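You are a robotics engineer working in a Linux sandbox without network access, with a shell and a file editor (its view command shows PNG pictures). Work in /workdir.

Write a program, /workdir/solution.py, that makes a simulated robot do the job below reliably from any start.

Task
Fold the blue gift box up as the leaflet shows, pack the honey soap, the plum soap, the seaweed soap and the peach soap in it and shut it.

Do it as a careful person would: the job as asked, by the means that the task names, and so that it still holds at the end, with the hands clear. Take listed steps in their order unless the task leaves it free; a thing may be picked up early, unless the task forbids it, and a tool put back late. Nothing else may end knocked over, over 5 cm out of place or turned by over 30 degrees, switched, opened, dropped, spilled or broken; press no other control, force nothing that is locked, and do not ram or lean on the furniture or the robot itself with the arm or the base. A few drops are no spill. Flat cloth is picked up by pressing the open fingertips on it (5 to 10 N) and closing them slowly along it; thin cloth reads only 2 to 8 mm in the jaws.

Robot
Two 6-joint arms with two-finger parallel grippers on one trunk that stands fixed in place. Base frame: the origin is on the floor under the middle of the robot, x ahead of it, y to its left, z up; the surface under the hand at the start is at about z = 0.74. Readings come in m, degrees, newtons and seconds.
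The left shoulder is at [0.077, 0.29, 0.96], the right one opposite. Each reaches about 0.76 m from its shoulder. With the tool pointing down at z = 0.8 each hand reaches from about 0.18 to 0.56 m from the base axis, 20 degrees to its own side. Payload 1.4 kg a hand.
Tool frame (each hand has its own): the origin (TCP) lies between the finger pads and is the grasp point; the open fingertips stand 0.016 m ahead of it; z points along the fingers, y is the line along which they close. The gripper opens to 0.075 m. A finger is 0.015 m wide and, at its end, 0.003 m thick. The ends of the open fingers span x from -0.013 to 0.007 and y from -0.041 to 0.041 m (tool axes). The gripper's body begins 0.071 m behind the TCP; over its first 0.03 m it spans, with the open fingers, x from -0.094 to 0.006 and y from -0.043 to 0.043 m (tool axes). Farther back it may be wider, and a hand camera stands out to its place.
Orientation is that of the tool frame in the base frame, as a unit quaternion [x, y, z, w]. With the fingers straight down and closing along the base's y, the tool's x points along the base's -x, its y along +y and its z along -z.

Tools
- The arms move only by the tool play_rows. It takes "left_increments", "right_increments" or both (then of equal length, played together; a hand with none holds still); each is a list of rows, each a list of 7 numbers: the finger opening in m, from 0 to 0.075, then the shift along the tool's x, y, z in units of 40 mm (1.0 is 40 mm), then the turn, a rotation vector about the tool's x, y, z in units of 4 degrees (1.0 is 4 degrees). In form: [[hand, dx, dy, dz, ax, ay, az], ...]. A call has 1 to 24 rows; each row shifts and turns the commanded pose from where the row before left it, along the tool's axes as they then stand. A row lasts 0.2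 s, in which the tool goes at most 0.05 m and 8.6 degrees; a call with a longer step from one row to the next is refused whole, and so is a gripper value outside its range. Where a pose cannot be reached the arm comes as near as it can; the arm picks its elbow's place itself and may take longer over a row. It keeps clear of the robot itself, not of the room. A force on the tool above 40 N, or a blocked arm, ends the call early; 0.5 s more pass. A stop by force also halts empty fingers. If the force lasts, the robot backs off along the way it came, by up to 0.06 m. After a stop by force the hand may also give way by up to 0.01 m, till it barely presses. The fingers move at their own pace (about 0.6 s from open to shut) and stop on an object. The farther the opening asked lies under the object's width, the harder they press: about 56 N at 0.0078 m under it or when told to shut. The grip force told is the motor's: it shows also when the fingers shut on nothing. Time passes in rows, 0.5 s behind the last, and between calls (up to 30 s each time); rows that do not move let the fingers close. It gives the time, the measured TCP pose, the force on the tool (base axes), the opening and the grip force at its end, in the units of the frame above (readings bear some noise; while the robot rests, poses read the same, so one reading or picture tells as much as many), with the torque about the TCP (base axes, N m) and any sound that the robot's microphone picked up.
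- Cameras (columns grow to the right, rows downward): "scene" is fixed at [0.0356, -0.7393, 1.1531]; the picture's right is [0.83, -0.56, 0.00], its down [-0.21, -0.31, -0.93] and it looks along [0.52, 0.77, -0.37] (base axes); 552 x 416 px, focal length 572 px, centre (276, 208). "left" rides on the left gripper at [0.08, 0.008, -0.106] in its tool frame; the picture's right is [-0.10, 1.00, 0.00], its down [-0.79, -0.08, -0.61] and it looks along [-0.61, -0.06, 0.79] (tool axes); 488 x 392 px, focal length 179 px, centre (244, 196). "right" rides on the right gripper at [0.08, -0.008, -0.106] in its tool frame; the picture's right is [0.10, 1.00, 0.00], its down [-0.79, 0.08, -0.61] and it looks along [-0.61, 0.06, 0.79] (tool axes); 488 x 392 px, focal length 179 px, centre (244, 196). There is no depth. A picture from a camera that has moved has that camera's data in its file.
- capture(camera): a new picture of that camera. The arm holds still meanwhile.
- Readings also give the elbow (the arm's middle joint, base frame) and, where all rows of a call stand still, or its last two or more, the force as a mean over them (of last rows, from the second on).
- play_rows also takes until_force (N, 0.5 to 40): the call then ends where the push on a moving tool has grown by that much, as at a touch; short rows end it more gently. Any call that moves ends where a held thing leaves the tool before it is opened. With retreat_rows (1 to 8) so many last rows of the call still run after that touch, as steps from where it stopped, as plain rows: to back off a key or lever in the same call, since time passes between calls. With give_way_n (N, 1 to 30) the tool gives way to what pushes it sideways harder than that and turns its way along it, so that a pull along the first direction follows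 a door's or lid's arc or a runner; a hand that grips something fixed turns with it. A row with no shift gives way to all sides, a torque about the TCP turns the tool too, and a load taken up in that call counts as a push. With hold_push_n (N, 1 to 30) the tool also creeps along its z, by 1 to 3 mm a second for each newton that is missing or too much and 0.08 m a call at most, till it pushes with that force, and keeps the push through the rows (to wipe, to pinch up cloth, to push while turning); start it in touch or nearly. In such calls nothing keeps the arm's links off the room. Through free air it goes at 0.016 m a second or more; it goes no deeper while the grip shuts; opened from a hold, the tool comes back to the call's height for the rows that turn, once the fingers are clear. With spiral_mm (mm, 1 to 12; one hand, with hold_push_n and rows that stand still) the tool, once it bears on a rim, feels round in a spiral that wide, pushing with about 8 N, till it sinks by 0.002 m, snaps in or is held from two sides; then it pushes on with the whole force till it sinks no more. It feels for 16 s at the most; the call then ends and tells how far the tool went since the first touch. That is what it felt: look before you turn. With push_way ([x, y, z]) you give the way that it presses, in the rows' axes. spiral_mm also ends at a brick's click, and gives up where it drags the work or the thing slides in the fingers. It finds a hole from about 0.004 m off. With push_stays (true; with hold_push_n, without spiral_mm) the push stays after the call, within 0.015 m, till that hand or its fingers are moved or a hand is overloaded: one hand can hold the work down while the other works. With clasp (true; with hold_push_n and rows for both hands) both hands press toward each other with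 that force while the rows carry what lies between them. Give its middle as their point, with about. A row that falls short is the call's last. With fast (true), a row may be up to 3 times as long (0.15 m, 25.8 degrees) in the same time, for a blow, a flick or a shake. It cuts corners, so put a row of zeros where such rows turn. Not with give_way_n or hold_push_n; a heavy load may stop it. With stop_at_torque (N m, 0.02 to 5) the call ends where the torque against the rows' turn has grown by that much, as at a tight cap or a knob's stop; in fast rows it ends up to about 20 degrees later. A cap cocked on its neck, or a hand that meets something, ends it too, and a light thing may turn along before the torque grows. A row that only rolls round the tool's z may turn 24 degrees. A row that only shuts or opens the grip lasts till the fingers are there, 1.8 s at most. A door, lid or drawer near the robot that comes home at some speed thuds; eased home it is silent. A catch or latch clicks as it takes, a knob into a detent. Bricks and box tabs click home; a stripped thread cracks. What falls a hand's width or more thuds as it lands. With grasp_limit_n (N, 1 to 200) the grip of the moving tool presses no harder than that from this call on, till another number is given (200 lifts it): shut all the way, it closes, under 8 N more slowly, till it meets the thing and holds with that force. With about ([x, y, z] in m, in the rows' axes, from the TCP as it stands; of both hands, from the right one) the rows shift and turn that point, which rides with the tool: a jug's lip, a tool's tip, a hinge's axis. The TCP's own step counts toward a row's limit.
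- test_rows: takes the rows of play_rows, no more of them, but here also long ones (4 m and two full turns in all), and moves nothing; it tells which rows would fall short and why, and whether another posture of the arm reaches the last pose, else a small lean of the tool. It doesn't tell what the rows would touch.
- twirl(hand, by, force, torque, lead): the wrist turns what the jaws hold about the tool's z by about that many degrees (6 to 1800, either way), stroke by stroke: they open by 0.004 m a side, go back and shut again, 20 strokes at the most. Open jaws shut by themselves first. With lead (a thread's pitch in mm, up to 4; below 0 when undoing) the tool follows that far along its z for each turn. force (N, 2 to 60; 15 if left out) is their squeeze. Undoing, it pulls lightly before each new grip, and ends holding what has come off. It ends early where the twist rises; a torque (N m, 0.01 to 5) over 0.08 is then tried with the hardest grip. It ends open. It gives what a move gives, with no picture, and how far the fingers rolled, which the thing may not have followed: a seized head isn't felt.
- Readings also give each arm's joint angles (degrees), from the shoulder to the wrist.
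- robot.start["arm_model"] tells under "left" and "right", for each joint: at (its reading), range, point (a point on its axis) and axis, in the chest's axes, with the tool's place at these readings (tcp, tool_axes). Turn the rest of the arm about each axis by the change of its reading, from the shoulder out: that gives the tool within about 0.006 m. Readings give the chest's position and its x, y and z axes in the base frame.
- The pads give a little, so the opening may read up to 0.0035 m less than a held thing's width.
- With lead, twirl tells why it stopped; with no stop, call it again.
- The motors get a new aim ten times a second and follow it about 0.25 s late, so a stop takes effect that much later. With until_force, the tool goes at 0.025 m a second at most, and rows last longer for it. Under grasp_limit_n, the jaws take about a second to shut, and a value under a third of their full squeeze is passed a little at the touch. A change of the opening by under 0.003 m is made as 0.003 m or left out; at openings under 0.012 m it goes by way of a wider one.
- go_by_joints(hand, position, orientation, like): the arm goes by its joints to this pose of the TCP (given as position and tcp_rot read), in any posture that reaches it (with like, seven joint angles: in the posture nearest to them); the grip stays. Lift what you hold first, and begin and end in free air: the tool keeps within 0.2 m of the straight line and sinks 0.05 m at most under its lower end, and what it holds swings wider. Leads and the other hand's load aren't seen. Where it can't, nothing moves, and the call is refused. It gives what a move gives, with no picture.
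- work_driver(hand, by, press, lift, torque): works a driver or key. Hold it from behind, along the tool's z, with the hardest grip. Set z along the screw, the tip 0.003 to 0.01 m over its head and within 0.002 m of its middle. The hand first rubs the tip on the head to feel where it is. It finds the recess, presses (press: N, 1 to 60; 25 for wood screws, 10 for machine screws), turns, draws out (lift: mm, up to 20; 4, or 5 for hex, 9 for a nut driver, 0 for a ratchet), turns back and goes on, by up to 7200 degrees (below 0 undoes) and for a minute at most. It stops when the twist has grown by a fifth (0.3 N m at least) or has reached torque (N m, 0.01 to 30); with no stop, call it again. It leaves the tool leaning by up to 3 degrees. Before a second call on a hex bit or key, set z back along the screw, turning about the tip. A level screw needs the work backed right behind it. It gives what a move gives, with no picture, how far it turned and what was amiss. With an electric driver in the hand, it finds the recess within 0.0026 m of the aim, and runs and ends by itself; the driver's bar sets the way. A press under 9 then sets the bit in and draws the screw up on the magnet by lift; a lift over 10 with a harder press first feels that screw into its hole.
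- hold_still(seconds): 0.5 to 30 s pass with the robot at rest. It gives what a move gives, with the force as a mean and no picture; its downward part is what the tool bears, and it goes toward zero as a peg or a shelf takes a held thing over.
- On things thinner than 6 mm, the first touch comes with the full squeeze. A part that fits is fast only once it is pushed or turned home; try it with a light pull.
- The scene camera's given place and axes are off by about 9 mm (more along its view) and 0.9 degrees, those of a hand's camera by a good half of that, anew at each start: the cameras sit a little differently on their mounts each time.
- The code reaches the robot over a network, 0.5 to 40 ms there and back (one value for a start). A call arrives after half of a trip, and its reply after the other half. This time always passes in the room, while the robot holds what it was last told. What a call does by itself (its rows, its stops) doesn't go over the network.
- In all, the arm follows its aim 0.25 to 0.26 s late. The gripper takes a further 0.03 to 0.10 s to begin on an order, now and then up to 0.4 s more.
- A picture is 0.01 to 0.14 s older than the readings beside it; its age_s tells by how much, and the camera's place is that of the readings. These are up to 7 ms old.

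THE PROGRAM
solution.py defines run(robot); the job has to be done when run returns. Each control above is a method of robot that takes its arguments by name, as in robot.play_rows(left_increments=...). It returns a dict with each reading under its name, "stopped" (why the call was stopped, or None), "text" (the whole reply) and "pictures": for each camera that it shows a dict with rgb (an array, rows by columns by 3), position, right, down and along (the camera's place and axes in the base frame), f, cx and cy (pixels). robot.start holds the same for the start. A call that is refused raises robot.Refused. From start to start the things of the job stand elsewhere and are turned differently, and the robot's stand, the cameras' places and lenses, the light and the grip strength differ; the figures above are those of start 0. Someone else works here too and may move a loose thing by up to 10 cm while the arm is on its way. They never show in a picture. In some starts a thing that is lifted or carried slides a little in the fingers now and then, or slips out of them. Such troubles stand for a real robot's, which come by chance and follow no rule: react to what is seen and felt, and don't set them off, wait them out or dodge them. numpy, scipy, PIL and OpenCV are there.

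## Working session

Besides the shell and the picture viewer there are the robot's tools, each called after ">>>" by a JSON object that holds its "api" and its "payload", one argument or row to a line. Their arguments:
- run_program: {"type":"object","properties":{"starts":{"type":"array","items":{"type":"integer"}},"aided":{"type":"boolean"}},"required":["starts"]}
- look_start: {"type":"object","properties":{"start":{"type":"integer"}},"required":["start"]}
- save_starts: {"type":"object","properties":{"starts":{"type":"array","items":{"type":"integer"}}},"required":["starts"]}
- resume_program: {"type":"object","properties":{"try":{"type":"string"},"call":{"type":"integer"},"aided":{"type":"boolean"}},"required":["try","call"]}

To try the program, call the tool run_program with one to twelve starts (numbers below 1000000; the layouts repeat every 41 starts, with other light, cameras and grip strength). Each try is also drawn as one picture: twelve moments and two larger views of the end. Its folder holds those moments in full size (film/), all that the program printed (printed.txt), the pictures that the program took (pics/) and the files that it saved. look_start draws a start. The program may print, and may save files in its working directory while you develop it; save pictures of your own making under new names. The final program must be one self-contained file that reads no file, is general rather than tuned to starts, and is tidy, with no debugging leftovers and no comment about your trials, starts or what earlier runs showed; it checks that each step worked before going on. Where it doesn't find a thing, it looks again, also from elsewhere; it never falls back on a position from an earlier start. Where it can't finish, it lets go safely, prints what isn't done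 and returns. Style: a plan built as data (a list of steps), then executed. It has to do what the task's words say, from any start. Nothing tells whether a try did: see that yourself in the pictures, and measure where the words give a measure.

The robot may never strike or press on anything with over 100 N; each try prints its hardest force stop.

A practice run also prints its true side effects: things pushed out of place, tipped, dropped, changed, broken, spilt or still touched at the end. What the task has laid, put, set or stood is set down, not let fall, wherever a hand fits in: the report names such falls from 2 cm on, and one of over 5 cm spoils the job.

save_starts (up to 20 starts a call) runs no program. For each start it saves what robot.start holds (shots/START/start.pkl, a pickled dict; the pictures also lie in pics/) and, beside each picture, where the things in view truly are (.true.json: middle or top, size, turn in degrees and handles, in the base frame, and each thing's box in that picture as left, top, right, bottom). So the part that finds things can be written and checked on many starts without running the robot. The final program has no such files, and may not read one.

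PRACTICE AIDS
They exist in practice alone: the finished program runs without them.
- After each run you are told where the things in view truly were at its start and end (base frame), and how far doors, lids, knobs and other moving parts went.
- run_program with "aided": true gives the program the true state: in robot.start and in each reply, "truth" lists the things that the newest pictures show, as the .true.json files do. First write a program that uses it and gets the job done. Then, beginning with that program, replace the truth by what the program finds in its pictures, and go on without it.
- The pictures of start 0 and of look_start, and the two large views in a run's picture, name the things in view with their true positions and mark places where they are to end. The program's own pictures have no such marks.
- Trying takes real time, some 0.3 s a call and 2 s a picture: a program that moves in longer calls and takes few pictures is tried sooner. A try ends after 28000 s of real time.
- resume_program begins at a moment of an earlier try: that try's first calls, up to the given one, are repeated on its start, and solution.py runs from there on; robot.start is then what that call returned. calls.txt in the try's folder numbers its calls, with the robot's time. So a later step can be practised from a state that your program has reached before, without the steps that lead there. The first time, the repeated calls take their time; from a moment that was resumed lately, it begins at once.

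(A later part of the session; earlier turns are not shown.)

```bash
cd /workdir && cat dev/core.py dev/model.py dev/devtail.py
```

```text
import math
import re

import cv2
import numpy as np
from scipy.optimize import least_squares
from scipy.spatial.transform import Rotation


def vec(*a):
    return np.array(a, float)


def rot(axis, deg):
    x, y, z = np.asarray(axis, float) / np.linalg.norm(axis)
    k = np.array([[0, -z, y], [z, 0, -x], [-y, x, 0]])
    return np.eye(3) + sin(deg) * k + (1 - cos(deg)) * k @ k


def sin(deg):
    return math.sin(math.radians(deg))


def cos(deg):
    return math.cos(math.radians(deg))


def rx(deg):
    return rot((1, 0, 0), deg)


def ry(deg):
    return rot((0, 1, 0), deg)


def rz(deg):
    return rot((0, 0, 1), deg)


def rotvec(R):
    return Rotation.from_matrix(R).as_rotvec()


def turned(v):
    return Rotation.from_rotvec(v).as_matrix()


def angle_between(A, B):
    return np.degrees(np.linalg.norm(rotvec(A.T @ B)))


def wrap(deg):
    return (deg + 180) % 360 - 180


BOARD, TABLE = 0.749, 0.74
HANDS = ('left', 'right')
SIDE = {'left': 1, 'right': -1}
OTHER = {'left': 'right', 'right': 'left'}
DOWN = np.diag([-1.0, 1.0, -1.0])
TIP = vec(0.002, 0, 0.016)
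BULK = np.array([(-0.094, 0.047, -0.071), (-0.094, -0.047, -0.071), (0.1, 0.02, -0.1), (0.1, -0.02, -0.1)])
STAND = vec(0.17, 0, 0.885)
JOINTS = [0, 1, 3, 4, 5, 6]
JOINT_STIFFNESS = vec(80, 80, 80, 11, 10, 10)


class Trouble(Exception):
    """A move or a step did not go as planned."""


class Arm:
    """Kinematics of one arm."""

    def __init__(self, model, chest, chest_axes):
        self.at = np.array(model['at'])[JOINTS]
        self.range = np.array(model['range'])[JOINTS]
        self.point = np.array(model['point'])[JOINTS] @ chest_axes + chest
        self.axis = np.array(model['axis'])[JOINTS] @ chest_axes
        self.axis /= np.linalg.norm(self.axis, axis=1)[:, None]
        self.tcp = np.array(model['tcp']) @ chest_axes + chest
        self.axes = Rotation.from_matrix((np.array(model['tool_axes']) @ chest_axes).T).as_matrix()
        self.errors = np.zeros(7)

    def error_shares(self, q):
        """How the arm's errors (six joint offsets and the shoulder's sag) add to each joint's reading."""
        points = self.forward(q)[2]
        return np.c_[np.eye(6), np.eye(6)[1] * (np.linalg.norm((points[4] - points[1])[:2]) - 0.28)]

    def error(self, q):
        return self.error_shares(q) @ self.errors

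    def forward(self, q):
        R, t, points, axes = np.eye(3), np.zeros(3), [], []
        for point, axis, angle in zip(self.point, self.axis, q - self.at):
            points.append(R @ point + t)
            axes.append(R @ axis)
            turn = rot(axis, angle)
            t = t + R @ (point - turn @ point)
            R = R @ turn
        return R @ self.tcp + t, R @ self.axes, np.array(points), np.array(axes)

    def limits(self):
        return self.range[:, 0] + self.errors[:6], self.range[:, 1] + self.errors[:6]

    def inverse(self, p, R, q):
        for _ in range(60):
            at, axes_at, points, axes = self.forward(q)
            error = np.r_[p - at, 0.2 * rotvec(R @ axes_at.T)]
            if np.linalg.norm(error) < 5e-5:
                break
            J = np.r_[np.cross(axes, at - points).T, 0.2 * axes.T]
            step = np.degrees(np.linalg.solve(J.T @ J + 1e-4 * np.eye(6), J.T @ error))
            q = np.clip(q + step * min(1, 15 / abs(step).max()), *self.limits())
        return q, np.linalg.norm(error)


class Way:
    """A waypoint: the tool's point `at` goes to p, turned as R, with that opening, pushing with `push`."""

    def __init__(self, p, R, grip=0.0, at=TIP, push=(0, 0, 0)):
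        self.p, self.R, self.grip = np.array(p, float), R, grip
        self.at, self.push = np.array(at, float), np.array(push, float)

    def but(self, shift=(0, 0, 0), **changes):
        return Way(**{**vars(self), 'p': self.p + shift, **changes})

    def toward(self, end, part):
        p = self.p + self.R @ (end.at - self.at)
        return Way(p + part * (end.p - p), self.R @ turned(part * rotvec(self.R.T @ end.R)),
                   end.grip, end.at, self.push + part * (end.push - self.push))

    def gentle(self, end, part):
        """How much of the way one row may cover, so that the fingers come down slowly on the box and the board."""
        start, here, last = (self.toward(end, f).height() for f in (0, part, 1))
        return np.interp(here, (0.02, 0.04, 0.085, 0.13), (0.005, 0.011, 0.012, 0.04)) / max(start - last, 1e-6)

    def height(self):
        tips = [TIP + (0, side * self.grip / 2, 0) - self.at for side in (-1, 1)]
        return min((self.p + self.R @ tip)[2] for tip in tips) - BOARD


class Rig:
    """Moves both hands through waypoints and keeps track of what they were told."""

    def __init__(self, robot):
        self.robot, self.last = robot, robot.start
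        chest, axes = np.array(self.last['chest position']), np.array(self.last['chest axes'])
        self.arm = {h: Arm(self.last['arm_model'][h], chest, axes) for h in HANDS}
        self.told, self.way, self.q, self.clicks = {}, {}, {}, 0
        for hand in HANDS:
            self.sync(hand, min(0.075, self.opening(hand)))

    def reading(self, hand):
        return np.array(self.last[hand + '_position']), Rotation.from_quat(self.last[hand + '_tcp_rot']).as_matrix()

    def joints(self, hand):
        return np.array(self.last[hand + '_joint angles'])[JOINTS]

    def pose(self, hand):
        """The tool's place and axes, then the joints' points and axes, with the arm's errors made up for."""
        arm, q = self.arm[hand], self.joints(hand)
        return arm.forward(q + arm.error(q))

    def opening(self, hand):
        return self.last[hand + '_grip_width']

    def point(self, hand):
        p, R = self.pose(hand)[:2]
        return p + R @ self.way[hand].at

    def sync(self, hand, grip):
        p, R = self.pose(hand)[:2]
        self.told[hand], self.q[hand] = self.reading(hand), self.joints(hand)
        self.way[hand] = Way(p + R @ TIP, R, grip)

    def margin(self, hand, ways):
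        """What the arm has to spare at these waypoints: degrees in the joints, millimetres to the robot's own stand."""
        arm, q, spare = self.arm[hand], self.arm[hand].at, 90
        for way in ways:
            q, error = arm.inverse(way.p - way.R @ way.at, way.R, q)
            low, high = arm.limits()
            p, R, joints, _ = arm.forward(q)
            body = np.r_[p + BULK @ R.T, joints[3:] - (0.045, 0, 0.045)]
            spare = min(spare, -1000 * error if error > 1e-3 else np.minimum(q - low, high - q).min(),
                        1000 * (body - STAND)[:, ::2].max(1).min())
        return spare

    def aim(self, hand, way):
        """The pose to ask for, so that the soft joints push as the waypoint says."""
        arm = self.arm[hand]
        q, error = arm.inverse(way.p - way.R @ way.at, way.R, self.q[hand])
        if error > 1e-3:
            raise Trouble('the %s hand cannot reach %s' % (hand, way.p.round(3)))
        self.q[hand] = q
        points, axes = arm.forward(q)[2:]
        return arm.forward(q - arm.error(q) + np.degrees(np.cross(axes, way.p - points) @ way.push / JOINT_STIFFNESS))[:2]

    def push(self, hand):
        """The force of the tool, from how far its joints trail their aim."""
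        arm, q = self.arm[hand], self.joints(hand)
        a, A, points, axes = arm.forward(q)
        (p, R), (told_p, told_R) = self.reading(hand), self.told[hand]
        lag = np.radians(arm.inverse(a + told_p - p, told_R @ R.T @ A, q)[0] - q)
        weight = vec(1, 1, 1, 4, 4, 4)
        levers = np.cross(axes, a + A @ self.way[hand].at - points)
        return np.linalg.lstsq(levers * weight[:, None], weight * JOINT_STIFFNESS * lag, rcond=None)[0]

    def move(self, ways, step=0.03, turn=8, newton=3.0, **options):
        """Goes through lists of waypoints, by hand, side by side. step, turn and newton limit the change per row."""
        ways = {h: w if isinstance(w, list) else [w] for h, w in ways.items()}
        now, aims = dict(self.way), []
        for k in range(max(map(len, ways.values()))):
            ends = {h: w[min(k, len(w) - 1)] for h, w in ways.items()}
            count = 1
            for h, end in ends.items():
                start = now[h].toward(end, 0)
                count = max(count, np.linalg.norm(end.p - start.p) / step, angle_between(start.R, end.R) / turn,
                            np.linalg.norm(end.push - start.push) / newton)
            count, done = math.ceil(count - 1e-6), 0.0
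            while done < 1 - 1e-6:
                done = min(1.0, done + min(1 / count, *(now[h].gentle(end, done) for h, end in ends.items())))
                aims.append({h: (*self.aim(h, now[h].toward(end, done)), float(end.grip)) for h, end in ends.items()})
            now.update(ends)
        self.way = now
        while aims:
            aims = self.play(aims, options)

    def play(self, aims, options):
        """Plays one call's worth of rows toward these aims and returns the aims that are left."""
        rows, reached = {h: [] for h in aims[0]}, [0]
        while reached[-1] < len(aims) and len(reached) <= 24:
            aim = aims[reached[-1]]
            parts = math.ceil(max(max(1, np.linalg.norm(p - self.told[h][0]) / 0.048, angle_between(self.told[h][1], R) / 8.4)
                                  for h, (p, R, _) in aim.items()))
            for h, (p, R, grip) in aim.items():
                at, axes = self.told[h]
                shift, spin = (p - at) / parts, rotvec(axes.T @ R) / parts
                rows[h].append([grip, *(axes.T @ shift / 0.04), *(np.degrees(spin) / 4)])
                self.told[h] = at + shift, axes @ turned(spin)
            reached.append(reached[-1] + (parts == 1))
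        self.last = self.robot.play_rows(**{h + '_increments': r for h, r in rows.items()}, **options)
        self.clicks += self.last['text'].count('click')
        stop = self.last['stopped'] or ('out of reach' if 'out of reach' in self.last['text'] else '')
        if 'held thing' in stop:
            self.told.update({h: self.reading(h) for h in rows})
            return aims[reached[int(re.search(r'row (\d+)', stop).group(1))]:]
        if stop:
            for h in rows:
                self.sync(h, self.way[h].grip)
            raise Trouble('a move ended early: ' + stop)
        return aims[reached[-1]:]

# The box. Its frame: origin under the middle of the base, x toward the lid, y along the creases of the long walls.
CARD = 0.002
DEPTH, WIDTH, WALL = 0.056, 0.096, 0.06
MIRROR = np.diag([1.0, -1.0, 1.0])
EAR = [(0.057, 0.0935), (0.057, 0.142), (0.062, 0.147), (0.098, 0.147), (0.114, 0.116), (0.115, 0.0935)]


def both_sides(half):
    return half + [(x, -y) for x, y in reversed(half)]


def make_panels():
    """name: (parent, a point of its crease, the way from the crease into the panel, outline), all as the blank lies flat."""
    panels = {
        'base': (None, (0, 0), (1, 0), both_sides([(-0.056, 0.096), (0.056, 0.096)])),
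        'front': ('base', (-0.056, 0), (-1, 0), both_sides([(-0.1156, 0.0935), (-0.056, 0.0935)])),
        'back': ('base', (0.056, 0), (1, 0), both_sides([(0.056, 0.0935), (0.116, 0.0935)])),
        'lid': ('back', (0.116, 0), (1, 0), both_sides([(0.116, 0.0878), (0.2257, 0.0878)])),
        'tuck': ('lid', (0.2257, 0), (1, 0), both_sides([(0.2257, 0.0805), (0.259, 0.0805), (0.273, 0.0745), (0.279, 0.0605)])),
    }
    for side, s in SIDE.items():
        for name, parent, y, outline in (
                ('outer', 'base', 0.096, [(-0.056, 0.096), (-0.056, 0.156), (0.056, 0.156), (0.056, 0.096)]),
                ('top', side + ' outer', 0.156, [(-0.056, 0.156), (-0.056, 0.1606), (0.056, 0.1606), (0.056, 0.156)]),
                ('inner', side + ' top', 0.1606, [(-0.053, 0.1606), (-0.053, 0.2195), (0.053, 0.2195), (0.053, 0.1606)]),
                ('front ear', 'front', 0.0935, [(-x, y) for x, y in EAR]),
                ('back ear', 'back', 0.0935, EAR),
                ('wing', 'lid', 0.0878, [(0.117, 0.0878), (0.122, 0.101), (0.13, 0.114), (0.145, 0.129), (0.165, 0.141), (0.2, 0.141), (0.2235, 0.0878)])):
            panels[side + ' ' + name] = (parent, (0, s * y), (0, s), [(a, s * b) for a, b in outline])
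    return panels


PANELS = make_panels()


def panel_frames(folds):
    """Where each panel stands in the box's frame, as (R, t), with the creases folded by these angles."""
    frames = {}
    for name, (parent, crease, outward, _) in PANELS.items():
        if parent is None:
            frames[name] = np.eye(3), np.zeros(3)
            continue
        R, t = frames[parent]
        point, turn = vec(*crease, CARD / 2), rot((outward[1], -outward[0], 0), folds.get(name, 0))
        frames[name] = R @ turn, t + R @ (point - turn @ point)
    return frames



# ---------------------------------------------------------------- development only
import builtins, pickle, base64, traceback, sys, time
np.set_printoptions(precision=4, suppress=True, linewidth=200)
_LOG = open('log.txt', 'w')
def print(*a, **k): builtins.print(*a, file=_LOG, flush=True)
def fold_name(k): return k.replace(' wall top', ' top').replace(' wall', '').replace('lid wing', 'wing').replace('lid tuck', 'tuck').replace('tuck flap', 'tuck')
def short(k): return {'back': 'B', 'front': 'F', 'lid': 'L', 'tuck': 'T'}.get(k) or ''.join(w[0] for w in k.split())
class Proxy:
    def __init__(s, r, n): s._r = r; s.n = n; s.start = r.start; s.Refused = r.Refused; s.T = {}; s.note(r.start)
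    def note(s, rep):
        for t in rep.get('truth', []) or []: s.T[fold_name(t['name'].replace('blue gift ', '').replace('box ', ''))] = {**t, 'n': s.n}
        for l in rep['text'].split('\n'):
            if not l.startswith(('t:', 'left_', 'right_', 'chest', 'taken', 'left joints allow', 'right joints allow', 'every row')): print('   NOTE', s.n, l[:150])
    def __getattr__(s, k):
        def call(**a):
            rep = getattr(s._r, k)(**a); s.n += 1; s.note(rep); return rep
        return call
def truth_folds(r, fresh=3): return {k: t['now'] for k, t in r.T.items() if 'now' in t and t['n'] > r.n - fresh}
def plain(o):
    if isinstance(o, Way): return ('Way', plain(vars(o)))
    if isinstance(o, dict): return {k: plain(v) for k, v in o.items()}
    if isinstance(o, np.ndarray): return ('arr', o.tolist())
    if isinstance(o, (list, tuple)): return (type(o).__name__, [plain(v) for v in o])
    if isinstance(o, np.generic): return o.item()
    return o
def unplain(o):
    if isinstance(o, dict): return {k: unplain(v) for k, v in o.items()}
    if isinstance(o, tuple): return Way(**unplain(o[1])) if o[0] == 'Way' else np.array(o[1]) if o[0] == 'arr' else {'list': list, 'tuple': tuple}[o[0]](unplain(v) for v in o[1])
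    return o
def caller():
    f = sys._getframe(2)
    while f.f_code.co_name in ('move', 'arc', 'clicked', 'pinch', 'logged_move', 'logged_look'): f = f.f_back
    return '%s:%d' % (f.f_code.co_name, f.f_lineno)
def readings(rep): return {a: b for a, b in rep.items() if a not in ('pictures', 'truth', 'arm_model', 'text')}
def instrument(job, r):
    rig, move, look, view = job.rig, job.rig.move, job.look, job.view; rec = dict(views={}, looks=[], model=r.start['arm_model'])
    def save(): pickle.dump(plain(rec), open('looks.pkl', 'wb'))
    def logged_move(ways, **k):
        try: move(ways, **k)
        finally:
            who, seen = caller(), ''
            if job.k in WATCH and r.T:
                old = truth_folds(r, 999); r.capture(camera='scene'); b = r.T['box']
                seen = ' '.join('%s=%.0f' % (short(a), v) for a, v in truth_folds(r, 1).items() if abs(v - old.get(a, 0)) > 1.5) + ' box %s %s %s' % (b['centre'][:2], b['yaw'] + 90, b['tilt'] or '')
            print('  m#%d' % r.n, who, *['%s %s e%s F%s g%.1f' % (h[0], (job.local(rig.way[h].p) * 1000).round().astype(int), ((rig.point(h) - rig.way[h].p) * 1000).round().astype(int), rig.push(h).round().astype(int), rig.opening(h) * 1000) for h in ways], seen)
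    def logged_view(camera):
        v = view(camera); pic = rig.last['pictures'][camera]
        rec['views'][r.n] = dict(camera=camera, last=readings(rig.last), pic={k: x for k, x in pic.items() if k != 'rgb'}, errors=dict(job.sight.errors), T=dict(r.T), k=job.k); return v
    def logged_look(folds=(), **k):
        S = job.sight; before = S.box.copy(); t0 = time.process_time(); views = None
        try: views = look(folds, **k); return views
        finally:
            T = truth_folds(r); rec['looks'].append(dict(n=r.n, k=job.k, who=caller(), before=before, after=S.box.copy(), folds=dict(folds), options=k, truth=T, box=r.T.get('box'))); save()
            bad = {a: v for a, v in T.items() if a in FOLDS and abs(S[a] - v) > 5}; e = ''
            if r.T:
                b = r.T['box']; d = S.box[:3] - (*b['centre'][:2], b['yaw'] + 90); d[2] = wrap(d[2]); e = '%s%s' % ((d * (1000, 1000, 1)).round(1), ' TILT %s' % b['tilt'] if b['tilt'] else '')
            c = S.support(views).sum(1) if views else (1, 0)
            print('  L#%d t%.0f' % (r.n, rig.last['t']), caller(), '(%.0f %.0f %.1f)' % (*S.box[:2] * 1000, wrap(S.box[2])), e, 'q%.2f/%d' % (c[1] / max(c[0], 1), c[0]), *['%s=%.0f' % (short(a), S[a]) for a in dict(folds)], *['!%s %.0f/%.0f' % (short(a), S[a], v) for a, v in bad.items()])
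            if HELP:
                for a, v in bad.items():
                    if abs(S[a] - v) > 9: S[a] = v
    rig.move, job.look, job.view = logged_move, logged_look, logged_view
    return save
def run(robot):
    st = unplain(pickle.loads(base64.b64decode(STATE))) if STATE else None
    r = Proxy(robot, st['n'] if st else 0)
    if st: r.start = {**st['last'], 'arm_model': st['model'], 'pictures': {}}; r.T = st['T']
    job = Job(r); g = job.rig; states = {}; first = 0
    if st:
        g.told, g.way, g.q = st['rig']; vars(job).update(st['job']); vars(job.sight).update(st['sight']); first = [p[0] for p in PLAN].index(st['name']) if FIRST is None and [p[0] for p in PLAN].count(st['name']) == 1 else st['k'] if FIRST is None else FIRST
        for h in HANDS: g.arm[h].errors = job.sight.errors[h][6:]
    save = instrument(job, r)
    for k, (name, action, *args) in enumerate(PLAN + [('end', None)]):
        if k < first: continue
        job.k = k
        states[k] = plain(dict(n=r.n, k=k, name=name, last={**readings(g.last), 'text': ''}, model=r.start['arm_model'], T=r.T, rig=(g.told, g.way, g.q), sight=vars(job.sight), job={a: b for a, b in vars(job).items() if a not in ('rig', 'sight', 'look', 'view')}))
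        pickle.dump(states, open('states.pkl', 'wb')); save()
        if k >= STOP or action is None: print('DONE', k, 't%.0f' % g.last['t']); break
        print('STEP', k, name, '#%d' % r.n)
        try: action(job, *args)
        except Exception as e:
            print('FAILED', repr(e), ''.join(traceback.format_exc().splitlines(True)[1:-1]) if not isinstance(e, Trouble) else [(f.name, f.lineno) for f in traceback.extract_tb(e.__traceback__)[1:-1]][:2])
            for c in CAMERAS: job.view(c)
            print('  END', ' '.join('%s=%.0f' % (short(a), v) for a, v in truth_folds(r).items() if abs(v) > 1), r.T and [r.T['box'][a] for a in ('centre', 'yaw', 'tilt')]); save(); return
        if action is survey: print('  far %.3f' % job.far, *[job.sight.errors[h][6:].round(1) for h in HANDS])
        if action is pack and r.T:
            t, b = r.T[args[0] + ' soap'], r.T['box']; print('  soap', ((vec(*t['centre']) - vec(*b['centre'][:2], BOARD)) @ rz(b['yaw'] + 90) * 1000).round(), wrap(2 * (t['yaw'] - b['yaw'] - 90)) / 2, t['tilt'])
```

```bash
cd /workdir && cat dev/vision.py
```

```text
# Seeing: the box's edges are matched with those in the pictures.
NAMES = list(PANELS)
FOLDS = NAMES[1:]
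CAMERAS = HANDS + ('scene',)
CUBE = np.array([(x, y, z) for x in (-1, 1) for y in (-1, 1) for z in (-1, 1)], float)
BALL = np.r_[CUBE * 0.65, np.eye(3) * 1.1, -np.eye(3) * 1.1]
BLUE = 0.19


def hangs_on(name, fold):
    return name is not None and (name == fold or hangs_on(PANELS[name][0], fold))


def panel_sides():
    """Each panel as half planes, and points along its sides with their outward way and their panel's number."""
    planes, points, ways, owners = np.zeros((len(NAMES), 8, 3)), [], [], []
    for k, name in enumerate(NAMES):
        outline = np.array(PANELS[name][3])
        for i, (a, b) in enumerate(zip(outline, np.roll(outline, -1, 0))):
            way = (b - a)[::-1] * (1, -1) / np.linalg.norm(b - a)
            way *= np.sign(way @ (a - outline.mean(0)))
            planes[k, i] = *way, -way @ a
            count = max(1, round(np.linalg.norm(b - a) / 0.006))
            points += [(*(a + (b - a) * (j + 0.5) / count), 0) for j in range(count)]
            ways += [(*way, 0)] * count
            owners += [k] * count
    return planes, np.array(points), np.array(ways), np.array(owners)


PLANES, EDGE_POINTS, EDGE_WAYS, EDGE_OWNERS = panel_sides()
HANGS = np.array([[hangs_on(name, fold) for fold in FOLDS] for name in NAMES])


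def spin_about(points, axes):
    """The motions (shift at the origin, turn) of one degree about these axes."""
    return np.radians(np.c_[np.cross(points, axes), axes])


def free_motions(point, axes):
    return np.r_[np.c_[axes.T, np.zeros((3, 3))], spin_about(np.tile(point, (3, 1)), axes.T)]


def block(low, high):
    return (vec(*low) + high) / 2 + CUBE * (vec(*high) - low) / 2


def arm_hulls(rig, hand, own):
    """Convex bodies that cover an arm, each as points. Its own camera does not see itself."""
    p, R, joints, _ = rig.pose(hand)
    half = rig.opening(hand) / 2
    finger = np.r_[block((-0.006, half - 0.003, 0.01), (0.011, half + 0.007, 0.02)),
                   block((-0.09, half - 0.003, -0.075), (0.011, half + 0.031, -0.062))]
    parts = [finger, finger @ MIRROR, block((-0.098, -0.07, -0.135), (0.012, 0.07, -0.068))]
    parts += [] if own else [block((0, -0.028, -0.138), (0.105, 0.028, -0.082))]
    links = [np.r_[a + r * BALL, b + r * BALL] for a, b, r in zip(joints, joints[1:], (0.06, 0.06, 0.05, 0.048, 0.04))]
    return [p + part @ R.T for part in parts] + links


class View:
    """One picture, with how its camera stood and what the arms hide in it."""

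    def __init__(self, rig, camera, picture):
        self.camera, self.arm = camera, rig.arm.get(camera)
        self.f, self.centre = picture['f'], vec(picture['cx'], picture['cy']) - 0.5
        p = np.array(picture['position'])
        R = Rotation.from_matrix(np.array([picture[k] for k in ('right', 'down', 'along')]).T).as_matrix()
        if self.arm:
            self.q = rig.joints(camera)
            self.shares = self.arm.error_shares(self.q)
            tool, axes = self.arm.forward(self.q)[:2]
            p, R = axes.T @ (p - tool), axes.T @ R
        self.mount = p, R
        self.rgb = cv2.GaussianBlur(picture['rgb'].astype(np.float32), (0, 0), 0.6)
        red, _, blue = np.moveaxis(self.rgb, 2, 0)
        self.layers = np.dstack([(blue - red) / (blue + red + 20), np.log(self.rgb.mean(2) + 10), np.ones_like(red)])
        self.hulls = [hull for hand in HANDS for hull in arm_hulls(rig, hand, hand == camera)]

    def place(self, errors, play=np.zeros(6)):
        """Sets where the camera stands, and how each of its errors (mount, then arm) and its play move it."""
        p, R = self.mount
        p, R = p + R @ errors[:3], R @ turned(np.radians(errors[3:6]))
        arm = np.zeros((7, 6))
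        if self.arm:
            tool, axes, points, joint_axes = self.arm.forward(self.q + self.shares @ errors[6:])
            p, R, arm = tool + axes @ p, axes @ R, self.shares.T @ spin_about(points, joint_axes)
        pivot, turn = p + R[:, 2] * (0.14 if self.arm else 0.9), turned(np.radians(play[3:]))
        self.p, self.R = pivot + play[:3] + turn @ (p - pivot), turn @ R
        self.motions = np.r_[free_motions(self.p, self.R), arm, free_motions(pivot, np.eye(3))]

    def project(self, points):
        seen = (points - self.p) @ self.R
        return self.centre + self.f * seen[..., :2] / np.maximum(seen[..., 2:], 1e-3)

    def rays(self, pixels):
        return np.insert((pixels - self.centre) / self.f, 2, 1, axis=-1) @ self.R.T

    def cover(self, hulls):
        """The pixels that these convex bodies take."""
        mask = np.zeros(self.rgb.shape[:2], np.uint8)
        for hull in hulls:
            depth = (hull - self.p) @ self.R[:, 2] - 0.01
            near, far, ahead = hull[depth <= 0, None], hull[depth > 0], depth[depth > 0]
            cuts = far + (near - far) * (ahead / (ahead - depth[depth <= 0, None]))[..., None]
            if len(far):
                pixels = self.project(np.r_[far, cuts.reshape(-1, 3)])
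                cv2.fillConvexPoly(mask, cv2.convexHull(pixels.round().astype(np.int32)), 1)
        return mask > 0

    def mask_arms(self):
        self.layers[..., 2] = ~self.cover(self.hulls)

    def sample(self, pixels):
        return cv2.remap(self.layers, pixels.astype(np.float32), None, cv2.INTER_LINEAR)

    def ground(self):
        """Blueness, light and whether it is in sight, for each cell of the board's level."""
        return np.moveaxis(self.sample(self.project(GROUND)), 2, 0)

    def edges(self, frames, reach):
        """The box's edge points that should show: their number, place, pixel and outward normal, whether they stand
        against the background, how much of an edge the picture has along each normal, and whether it is blue within."""
        Rs, ts = frames
        eye = np.einsum('kij,ki->kj', Rs, self.p - ts)
        face = CARD * (eye[:, 2] > CARD / 2)
        R = Rs[EDGE_OWNERS]
        points = np.einsum('nij,nj->ni', R, EDGE_POINTS) + ts[EDGE_OWNERS] + R[:, :, 2] * face[EDGE_OWNERS, None]
        way = np.einsum('nij,nj->ni', R, EDGE_WAYS)
        pixels = self.project(points)
        normal = (self.project(points + 1e-4 * np.cross(R[:, :, 2], way)) - pixels)[:, ::-1] * (1, -1)
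        normal *= np.sign(((self.project(points + 1e-4 * way) - pixels) * normal).sum(1))[:, None]
        normal /= np.linalg.norm(normal, axis=1)[:, None] + 1e-12
        ids = np.flatnonzero(((points - self.p) @ self.R[:, 2] > 0.03) & (self.sample(pixels[None])[0, :, 2] > 0.99))
        rays = self.rays(np.r_[pixels[ids] - 3 * normal[ids], pixels[ids] + 3 * normal[ids]]) @ Rs
        depth = (face - eye[:, 2])[:, None] / (rays[..., 2] + 1e-12)
        hits = np.insert(eye[:, None, :2] + depth[..., None] * rays[..., :2], 2, 1, axis=2)
        depth[(depth < 0) | ((hits @ PLANES.transpose(0, 2, 1)).max(2) > 0)] = np.inf
        inner, outer = np.where(np.isinf(depth.min(0)), -1, depth.argmin(0)).reshape(2, -1)
        flush = (abs((Rs[inner, :, 2] * Rs[outer, :, 2]).sum(1)) > 0.9) & (outer >= 0)
        flush &= abs(((points[ids] - ts[outer]) * Rs[outer, :, 2]).sum(1) - face[outer]) < 0.002
        keep = (inner == EDGE_OWNERS[ids]) & ~flush
        ids, clear = ids[keep], outer[keep, None] < 0
        lines = pixels[ids, None] + normal[ids, None] * np.arange(-reach - 3, reach + 4)[:, None]
        blue, light, free = np.moveaxis(self.sample(lines) if len(ids) else np.zeros((0, 2 * reach + 7, 3)), 2, 0)
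        within, beyond = blue[:, :-6], blue[:, 6:]
        strength = np.where(clear, (blue[:, 2:-4] - blue[:, 4:-2]) / 0.12 * (within - beyond > 0.1) * (beyond < BLUE),
                            abs(light[:, 2:-4] - light[:, 4:-2]) / 0.12 * (beyond > BLUE))
        strength *= (within > BLUE) & (free[:, :-6] > 0.99) & (free[:, 6:] > 0.99)
        keep = (free[:, reach] > 0.99) & (free[:, reach + 6] > 0.99)
        ids = ids[keep]
        return ids, points[ids], pixels[ids], normal[ids], clear[keep, 0], strength[keep], within[keep, reach] > BLUE


class Sight:
    """What is known of the box (x, y, yaw, then its folds) and of the cameras' and arms' errors."""
    ERRORS = {'left': vec(0.002, 0.002, 0.007, 0.4, 0.4, 0.4, 0.7, 1.2, 1.8, 3, 1.2, 2, 2.5),
              'scene': vec(0.006, 0.006, 0.012, 0.7, 0.7, 0.7, *[1e-6] * 7)}
    ERRORS['right'] = ERRORS['left']
    PLAY = {'left': np.repeat((0.0012, 0.3), 3), 'right': np.repeat((0.0012, 0.3), 3), 'scene': np.repeat((0.001, 0.05), 3)}

    def __init__(self):
        self.box = np.zeros(3 + len(FOLDS))
        self.errors = {camera: np.zeros(13) for camera in CAMERAS}

    def __getitem__(self, fold):
        return self.box[3 + FOLDS.index(fold)]

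    def __setitem__(self, fold, angle):
        self.box[3 + FOLDS.index(fold)] = angle

    def pose(self):
        return vec(*self.box[:2], BOARD), rz(self.box[2])

    def frames(self):
        origin, axes = self.pose()
        Rs, ts = map(np.array, zip(*panel_frames(dict(zip(FOLDS, self.box[3:]))).values()))
        return axes @ Rs, origin + ts @ axes.T

    def motions(self, frames):
        creases = np.array([R @ (*PANELS[n][1], CARD / 2) + t for n, R, t in zip(NAMES, *frames)])
        axes = np.array([R @ (PANELS[n][2][1], -PANELS[n][2][0], 0) for n, R in zip(NAMES, frames[0])])
        return np.r_[free_motions(self.pose()[0], np.eye(3))[[0, 1, 5]], spin_about(creases[1:], axes[1:])]

    def fit(self, views, doubt, reaches, calibrate=False):
        """Moves the box, within its doubt, till its edges lie on the pictures'. Tells what doubt is left."""
        size = len(self.box)
        blocks = {camera: size + 13 * k + np.arange(13) for k, camera in enumerate(CAMERAS)}
        plays = size + 39 + np.arange(6 * len(views)).reshape(-1, 6)
        x = np.concatenate([self.box, *(self.errors[c] for c in CAMERAS), np.zeros(plays.size)])
        expected = x.copy()
        expected[size:] *= not calibrate
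        spread = np.concatenate([doubt, *(self.ERRORS[c] * (1 if calibrate else 1e-3) for c in CAMERAS),
                                 *(self.PLAY[view.camera] for view in views)])
        for reach in reaches:
            frames = self.frames()
            rows, misses, motions = [], [], self.motions(frames)
            for view, play in zip(views, plays):
                view.place(x[blocks[view.camera]], x[play])
                ids, points, pixels, normal, clear, strength, _ = view.edges(frames, reach)
                score = np.minimum(strength, 1.5) * (1 - 0.5 * abs(np.linspace(-1, 1, 2 * reach + 1)))
                near = abs(np.arange(2 * reach + 1) - score.argmax(1)[:, None]) <= 2
                weight = np.maximum(strength, 0) ** 3 * near + 1e-12
                miss = weight @ np.arange(-reach, reach + 1) / weight.sum(1)
                found = (score.max(1) > 0.35) & (clear | (reach < 8))
                depth = (points - view.p) @ view.R[:, 2]
                slope = np.c_[view.f * normal, -(normal * (pixels - view.centre)).sum(1)] @ view.R.T / depth[:, None]
                wrench = np.c_[slope, np.cross(points, slope)]
                row = np.zeros((len(ids), len(x)))
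                row[:, :size] = wrench @ motions.T
                row[:, 3:size] *= HANGS[EDGE_OWNERS[ids]]
                row[:, np.r_[blocks[view.camera], play]] = -wrench @ view.motions.T
                noise = np.hypot(np.where(clear, 1.0, 2.0), 0.0008 * view.f / depth)
                rows.append((row / noise[:, None])[found])
                misses.append(np.c_[miss / noise, miss][found])
            rows, misses, step = np.concatenate(rows) * spread, np.concatenate(misses), np.zeros(len(x))
            for scale in (1, 0.5, 0.3, 0.3):
                left = (misses[:, 0] - rows @ step) * misses[:, 1] / (misses[:, 0] + 1e-12)
                weighted = rows.T / (1 + (left / (scale * reach)) ** 2) ** 2 * min(1, 4 / reach) ** 2
                stiffness = weighted @ rows + np.eye(len(x))
                step = np.linalg.solve(stiffness, weighted @ misses[:, 0] + (expected - x) / spread)
            x += step * spread
            self.box, self.errors = x[:size].copy(), {c: x[blocks[c]] for c in CAMERAS}
        for view, play in zip(views, plays):
            view.place(x[blocks[view.camera]], x[play])
        return (spread * np.sqrt(np.diag(np.linalg.inv(stiffness))))[:size]

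    def support(self, views):
        """For each panel: how many of its edge points should show, how many do, and how many are not even blue."""
        frames, counts = self.frames(), np.zeros((3, len(NAMES)))
        for view in views:
            ids, *_, strength, blue = view.edges(frames, 2)
            for count, values in zip(counts, (np.ones(len(ids)), np.clip(strength.max(1), 0, 1), ~blue)):
                count += np.bincount(EDGE_OWNERS[ids], values, len(NAMES))
        return counts

    def agreement(self, views):
        return vec(-0.4, 1, -0.6) @ self.support(views).sum(1)

    def scan(self, views, fold, angles):
        """Sets a fold to the angle that agrees best with the pictures."""
        def trial(angle):
            self[fold] = angle
            return self.agreement(views)
        self[fold] = max(sorted(angles, key=lambda a: abs(a - self[fold])), key=trial)


CELL = 0.004
GROUND = np.dstack(np.meshgrid(np.arange(0.1, 0.85, CELL), np.arange(-0.65, 0.65, CELL), BOARD, indexing='ij'))
OUTLINE = np.array([(x, y, 0) for panel in PANELS.values() for x, y in panel[3]])


def draw_blank(cells, corner, origin, yaw):
    """Marks the flat blank in a map of cells that begins at that corner."""
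    for panel in PANELS.values():
        outline = (np.array(panel[3]) @ rz(yaw)[:2, :2].T + origin[:2] - corner[:2]) / CELL
        cv2.fillPoly(cells, [outline[:, ::-1].round().astype(np.int32)], 1)
    return cells


def find_blank(views):
    """Where the flat blank lies, roughly, by the blue on the board's level: x, y, yaw."""
    blue, seen = 0, 0.5
    for view in views:
        blueness, _, free = view.ground()
        blue, seen = blue + np.where(blueness > BLUE, 1, -1) * free, seen + free
    evidence = np.pad(blue / seen, 75).astype(np.float32)

    def best_place(yaw):
        shape = draw_blank(np.zeros((151, 151), np.float32), vec(0, 0), vec(75, 75) * CELL, yaw)
        score = cv2.matchTemplate(evidence, 2 * shape - cv2.dilate(shape, np.ones((11, 11))), cv2.TM_CCORR)
        return score.max(), *GROUND[np.unravel_index(score.argmax(), score.shape)][:2], yaw

    return max(map(best_place, range(-180, 180, 3)))[1:]


def board_end(view, middle):
    """How far ahead the dark board reaches, behind that point on it; 0 if the picture does not tell."""
    blueness, light, free = view.ground()
    ahead, aside = np.moveaxis(GROUND - middle, 2, 0)[:2]
    bare = (free > 0.99) & (blueness < BLUE) & (abs(aside) < 0.3)
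    if not (bare & (abs(ahead) < 0.15)).any():
        return 0
    bright = bare & (ahead > 0) & (light > np.median(light[bare & (abs(ahead) < 0.15)]) + 0.3)
    rows = np.flatnonzero(bright.sum(1) > 0.3 * bare.sum(1) + 8)
    return GROUND[rows[0], 0, 0] if len(rows) else 0


# The soaps: hue, its spread and the least saturation of the wrapping at either side of the white band.
SOAPS = {'honey': (48, 14, 0.42), 'plum': (278, 30, 0.2), 'seaweed': (102, 24, 0.26), 'peach': (5, 15, 0.2)}
SOAP_PARTS = [block((a, -0.018, -0.009), (b, 0.018, 0.009)) for a, b in ((-0.027, -0.01), (-0.01, 0.01), (0.01, 0.027))]


class SoapFinder:
    """Lays a soap's shape over the pixels of its colour."""

    def __init__(self, views, name):
        hue, spread, least = SOAPS[name]
        self.views, self.evidence = views, []
        for view in views:
            h, s, v = np.moveaxis(cv2.cvtColor(view.rgb, cv2.COLOR_RGB2HSV), 2, 0)
            self.evidence.append(np.where((abs(wrap(h - hue)) < spread) & (s > least) & (v > 25), 1, -1) * view.layers[..., 2])

    def match(self, centre, axes):
        """The pixels that agree with a soap there less those that do not, and the count of both."""
        total = np.zeros(2)
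        for view, evidence in zip(self.views, self.evidence):
            if (centre - view.p) @ view.R[:, 2] < 0.05:
                continue
            shape, eye = np.zeros(evidence.shape, np.uint8), (view.p - centre) @ axes[:, 0]
            for k in np.argsort([-abs(eye - x) for x in (-0.02, 0, 0.02)]):
                corners = (view.project(centre + SOAP_PARTS[k] @ axes.T) * 8).round().astype(np.int32)
                cv2.fillConvexPoly(shape, cv2.convexHull(corners), int(k != 1), shift=3)
            covered = evidence[shape.view(bool)]
            total += covered.sum(), abs(covered).sum()
        return total

    def refine(self, pose, x, steps):
        """Climbs from x to where pose(x) matches best. Tells the match, its quality and that x."""
        best = self.match(*pose(x))
        for scale in (1, 0.5, 0.25, 0.12):
            for _ in range(8):
                trials = [x + scale * step for step in np.r_[np.diag(steps), -np.diag(steps)] if step.any()]
                matches = np.array([self.match(*pose(trial)) for trial in trials])
                if matches[:, 0].max() <= best[0]:
                    break
                x, best = trials[matches[:, 0].argmax()], matches[matches[:, 0].argmax()]
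        return best[0], best[0] / (best[1] + 20), x

    @staticmethod
    def flat(x):
        return vec(*x[:2], x[3] + 0.009), rz(x[2])

    def settle(self, x):
        return self.refine(self.flat, x, (0.004, 0.004, 10, 0))

    def lying(self, floor):
        """Where the soap lies on that level (x, y, yaw, level), or None."""
        guesses = [vec(x + 0.018 * cos(a), y + 0.018 * sin(a), a, floor)
                   for x, y in self.patches(floor + 0.012) for a in range(0, 360, 30)]
        guesses.sort(key=lambda x: -self.match(*self.flat(x))[0])
        _, quality, x = max(map(self.settle, guesses[:3]), key=lambda fit: fit[0], default=(0, 0, None))
        return x if quality > 0.2 else None

    def patches(self, z):
        """Where the largest patches of the soap's colour would be at that height."""
        for view, evidence in zip(self.views, self.evidence):
            _, _, sizes, middles = cv2.connectedComponentsWithStats((evidence > 0).astype(np.uint8))
            for k in np.argsort(-sizes[1:, cv2.CC_STAT_AREA])[:6] + 1:
                ray = view.rays(middles[k])
                x, y, _ = view.p + ray * (z - view.p[2]) / min(ray[2], -1e-3)
                if sizes[k, cv2.CC_STAT_AREA] > 15 and 0.15 < x < 0.78 and abs(y) < 0.65:
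                    yield x, y
```

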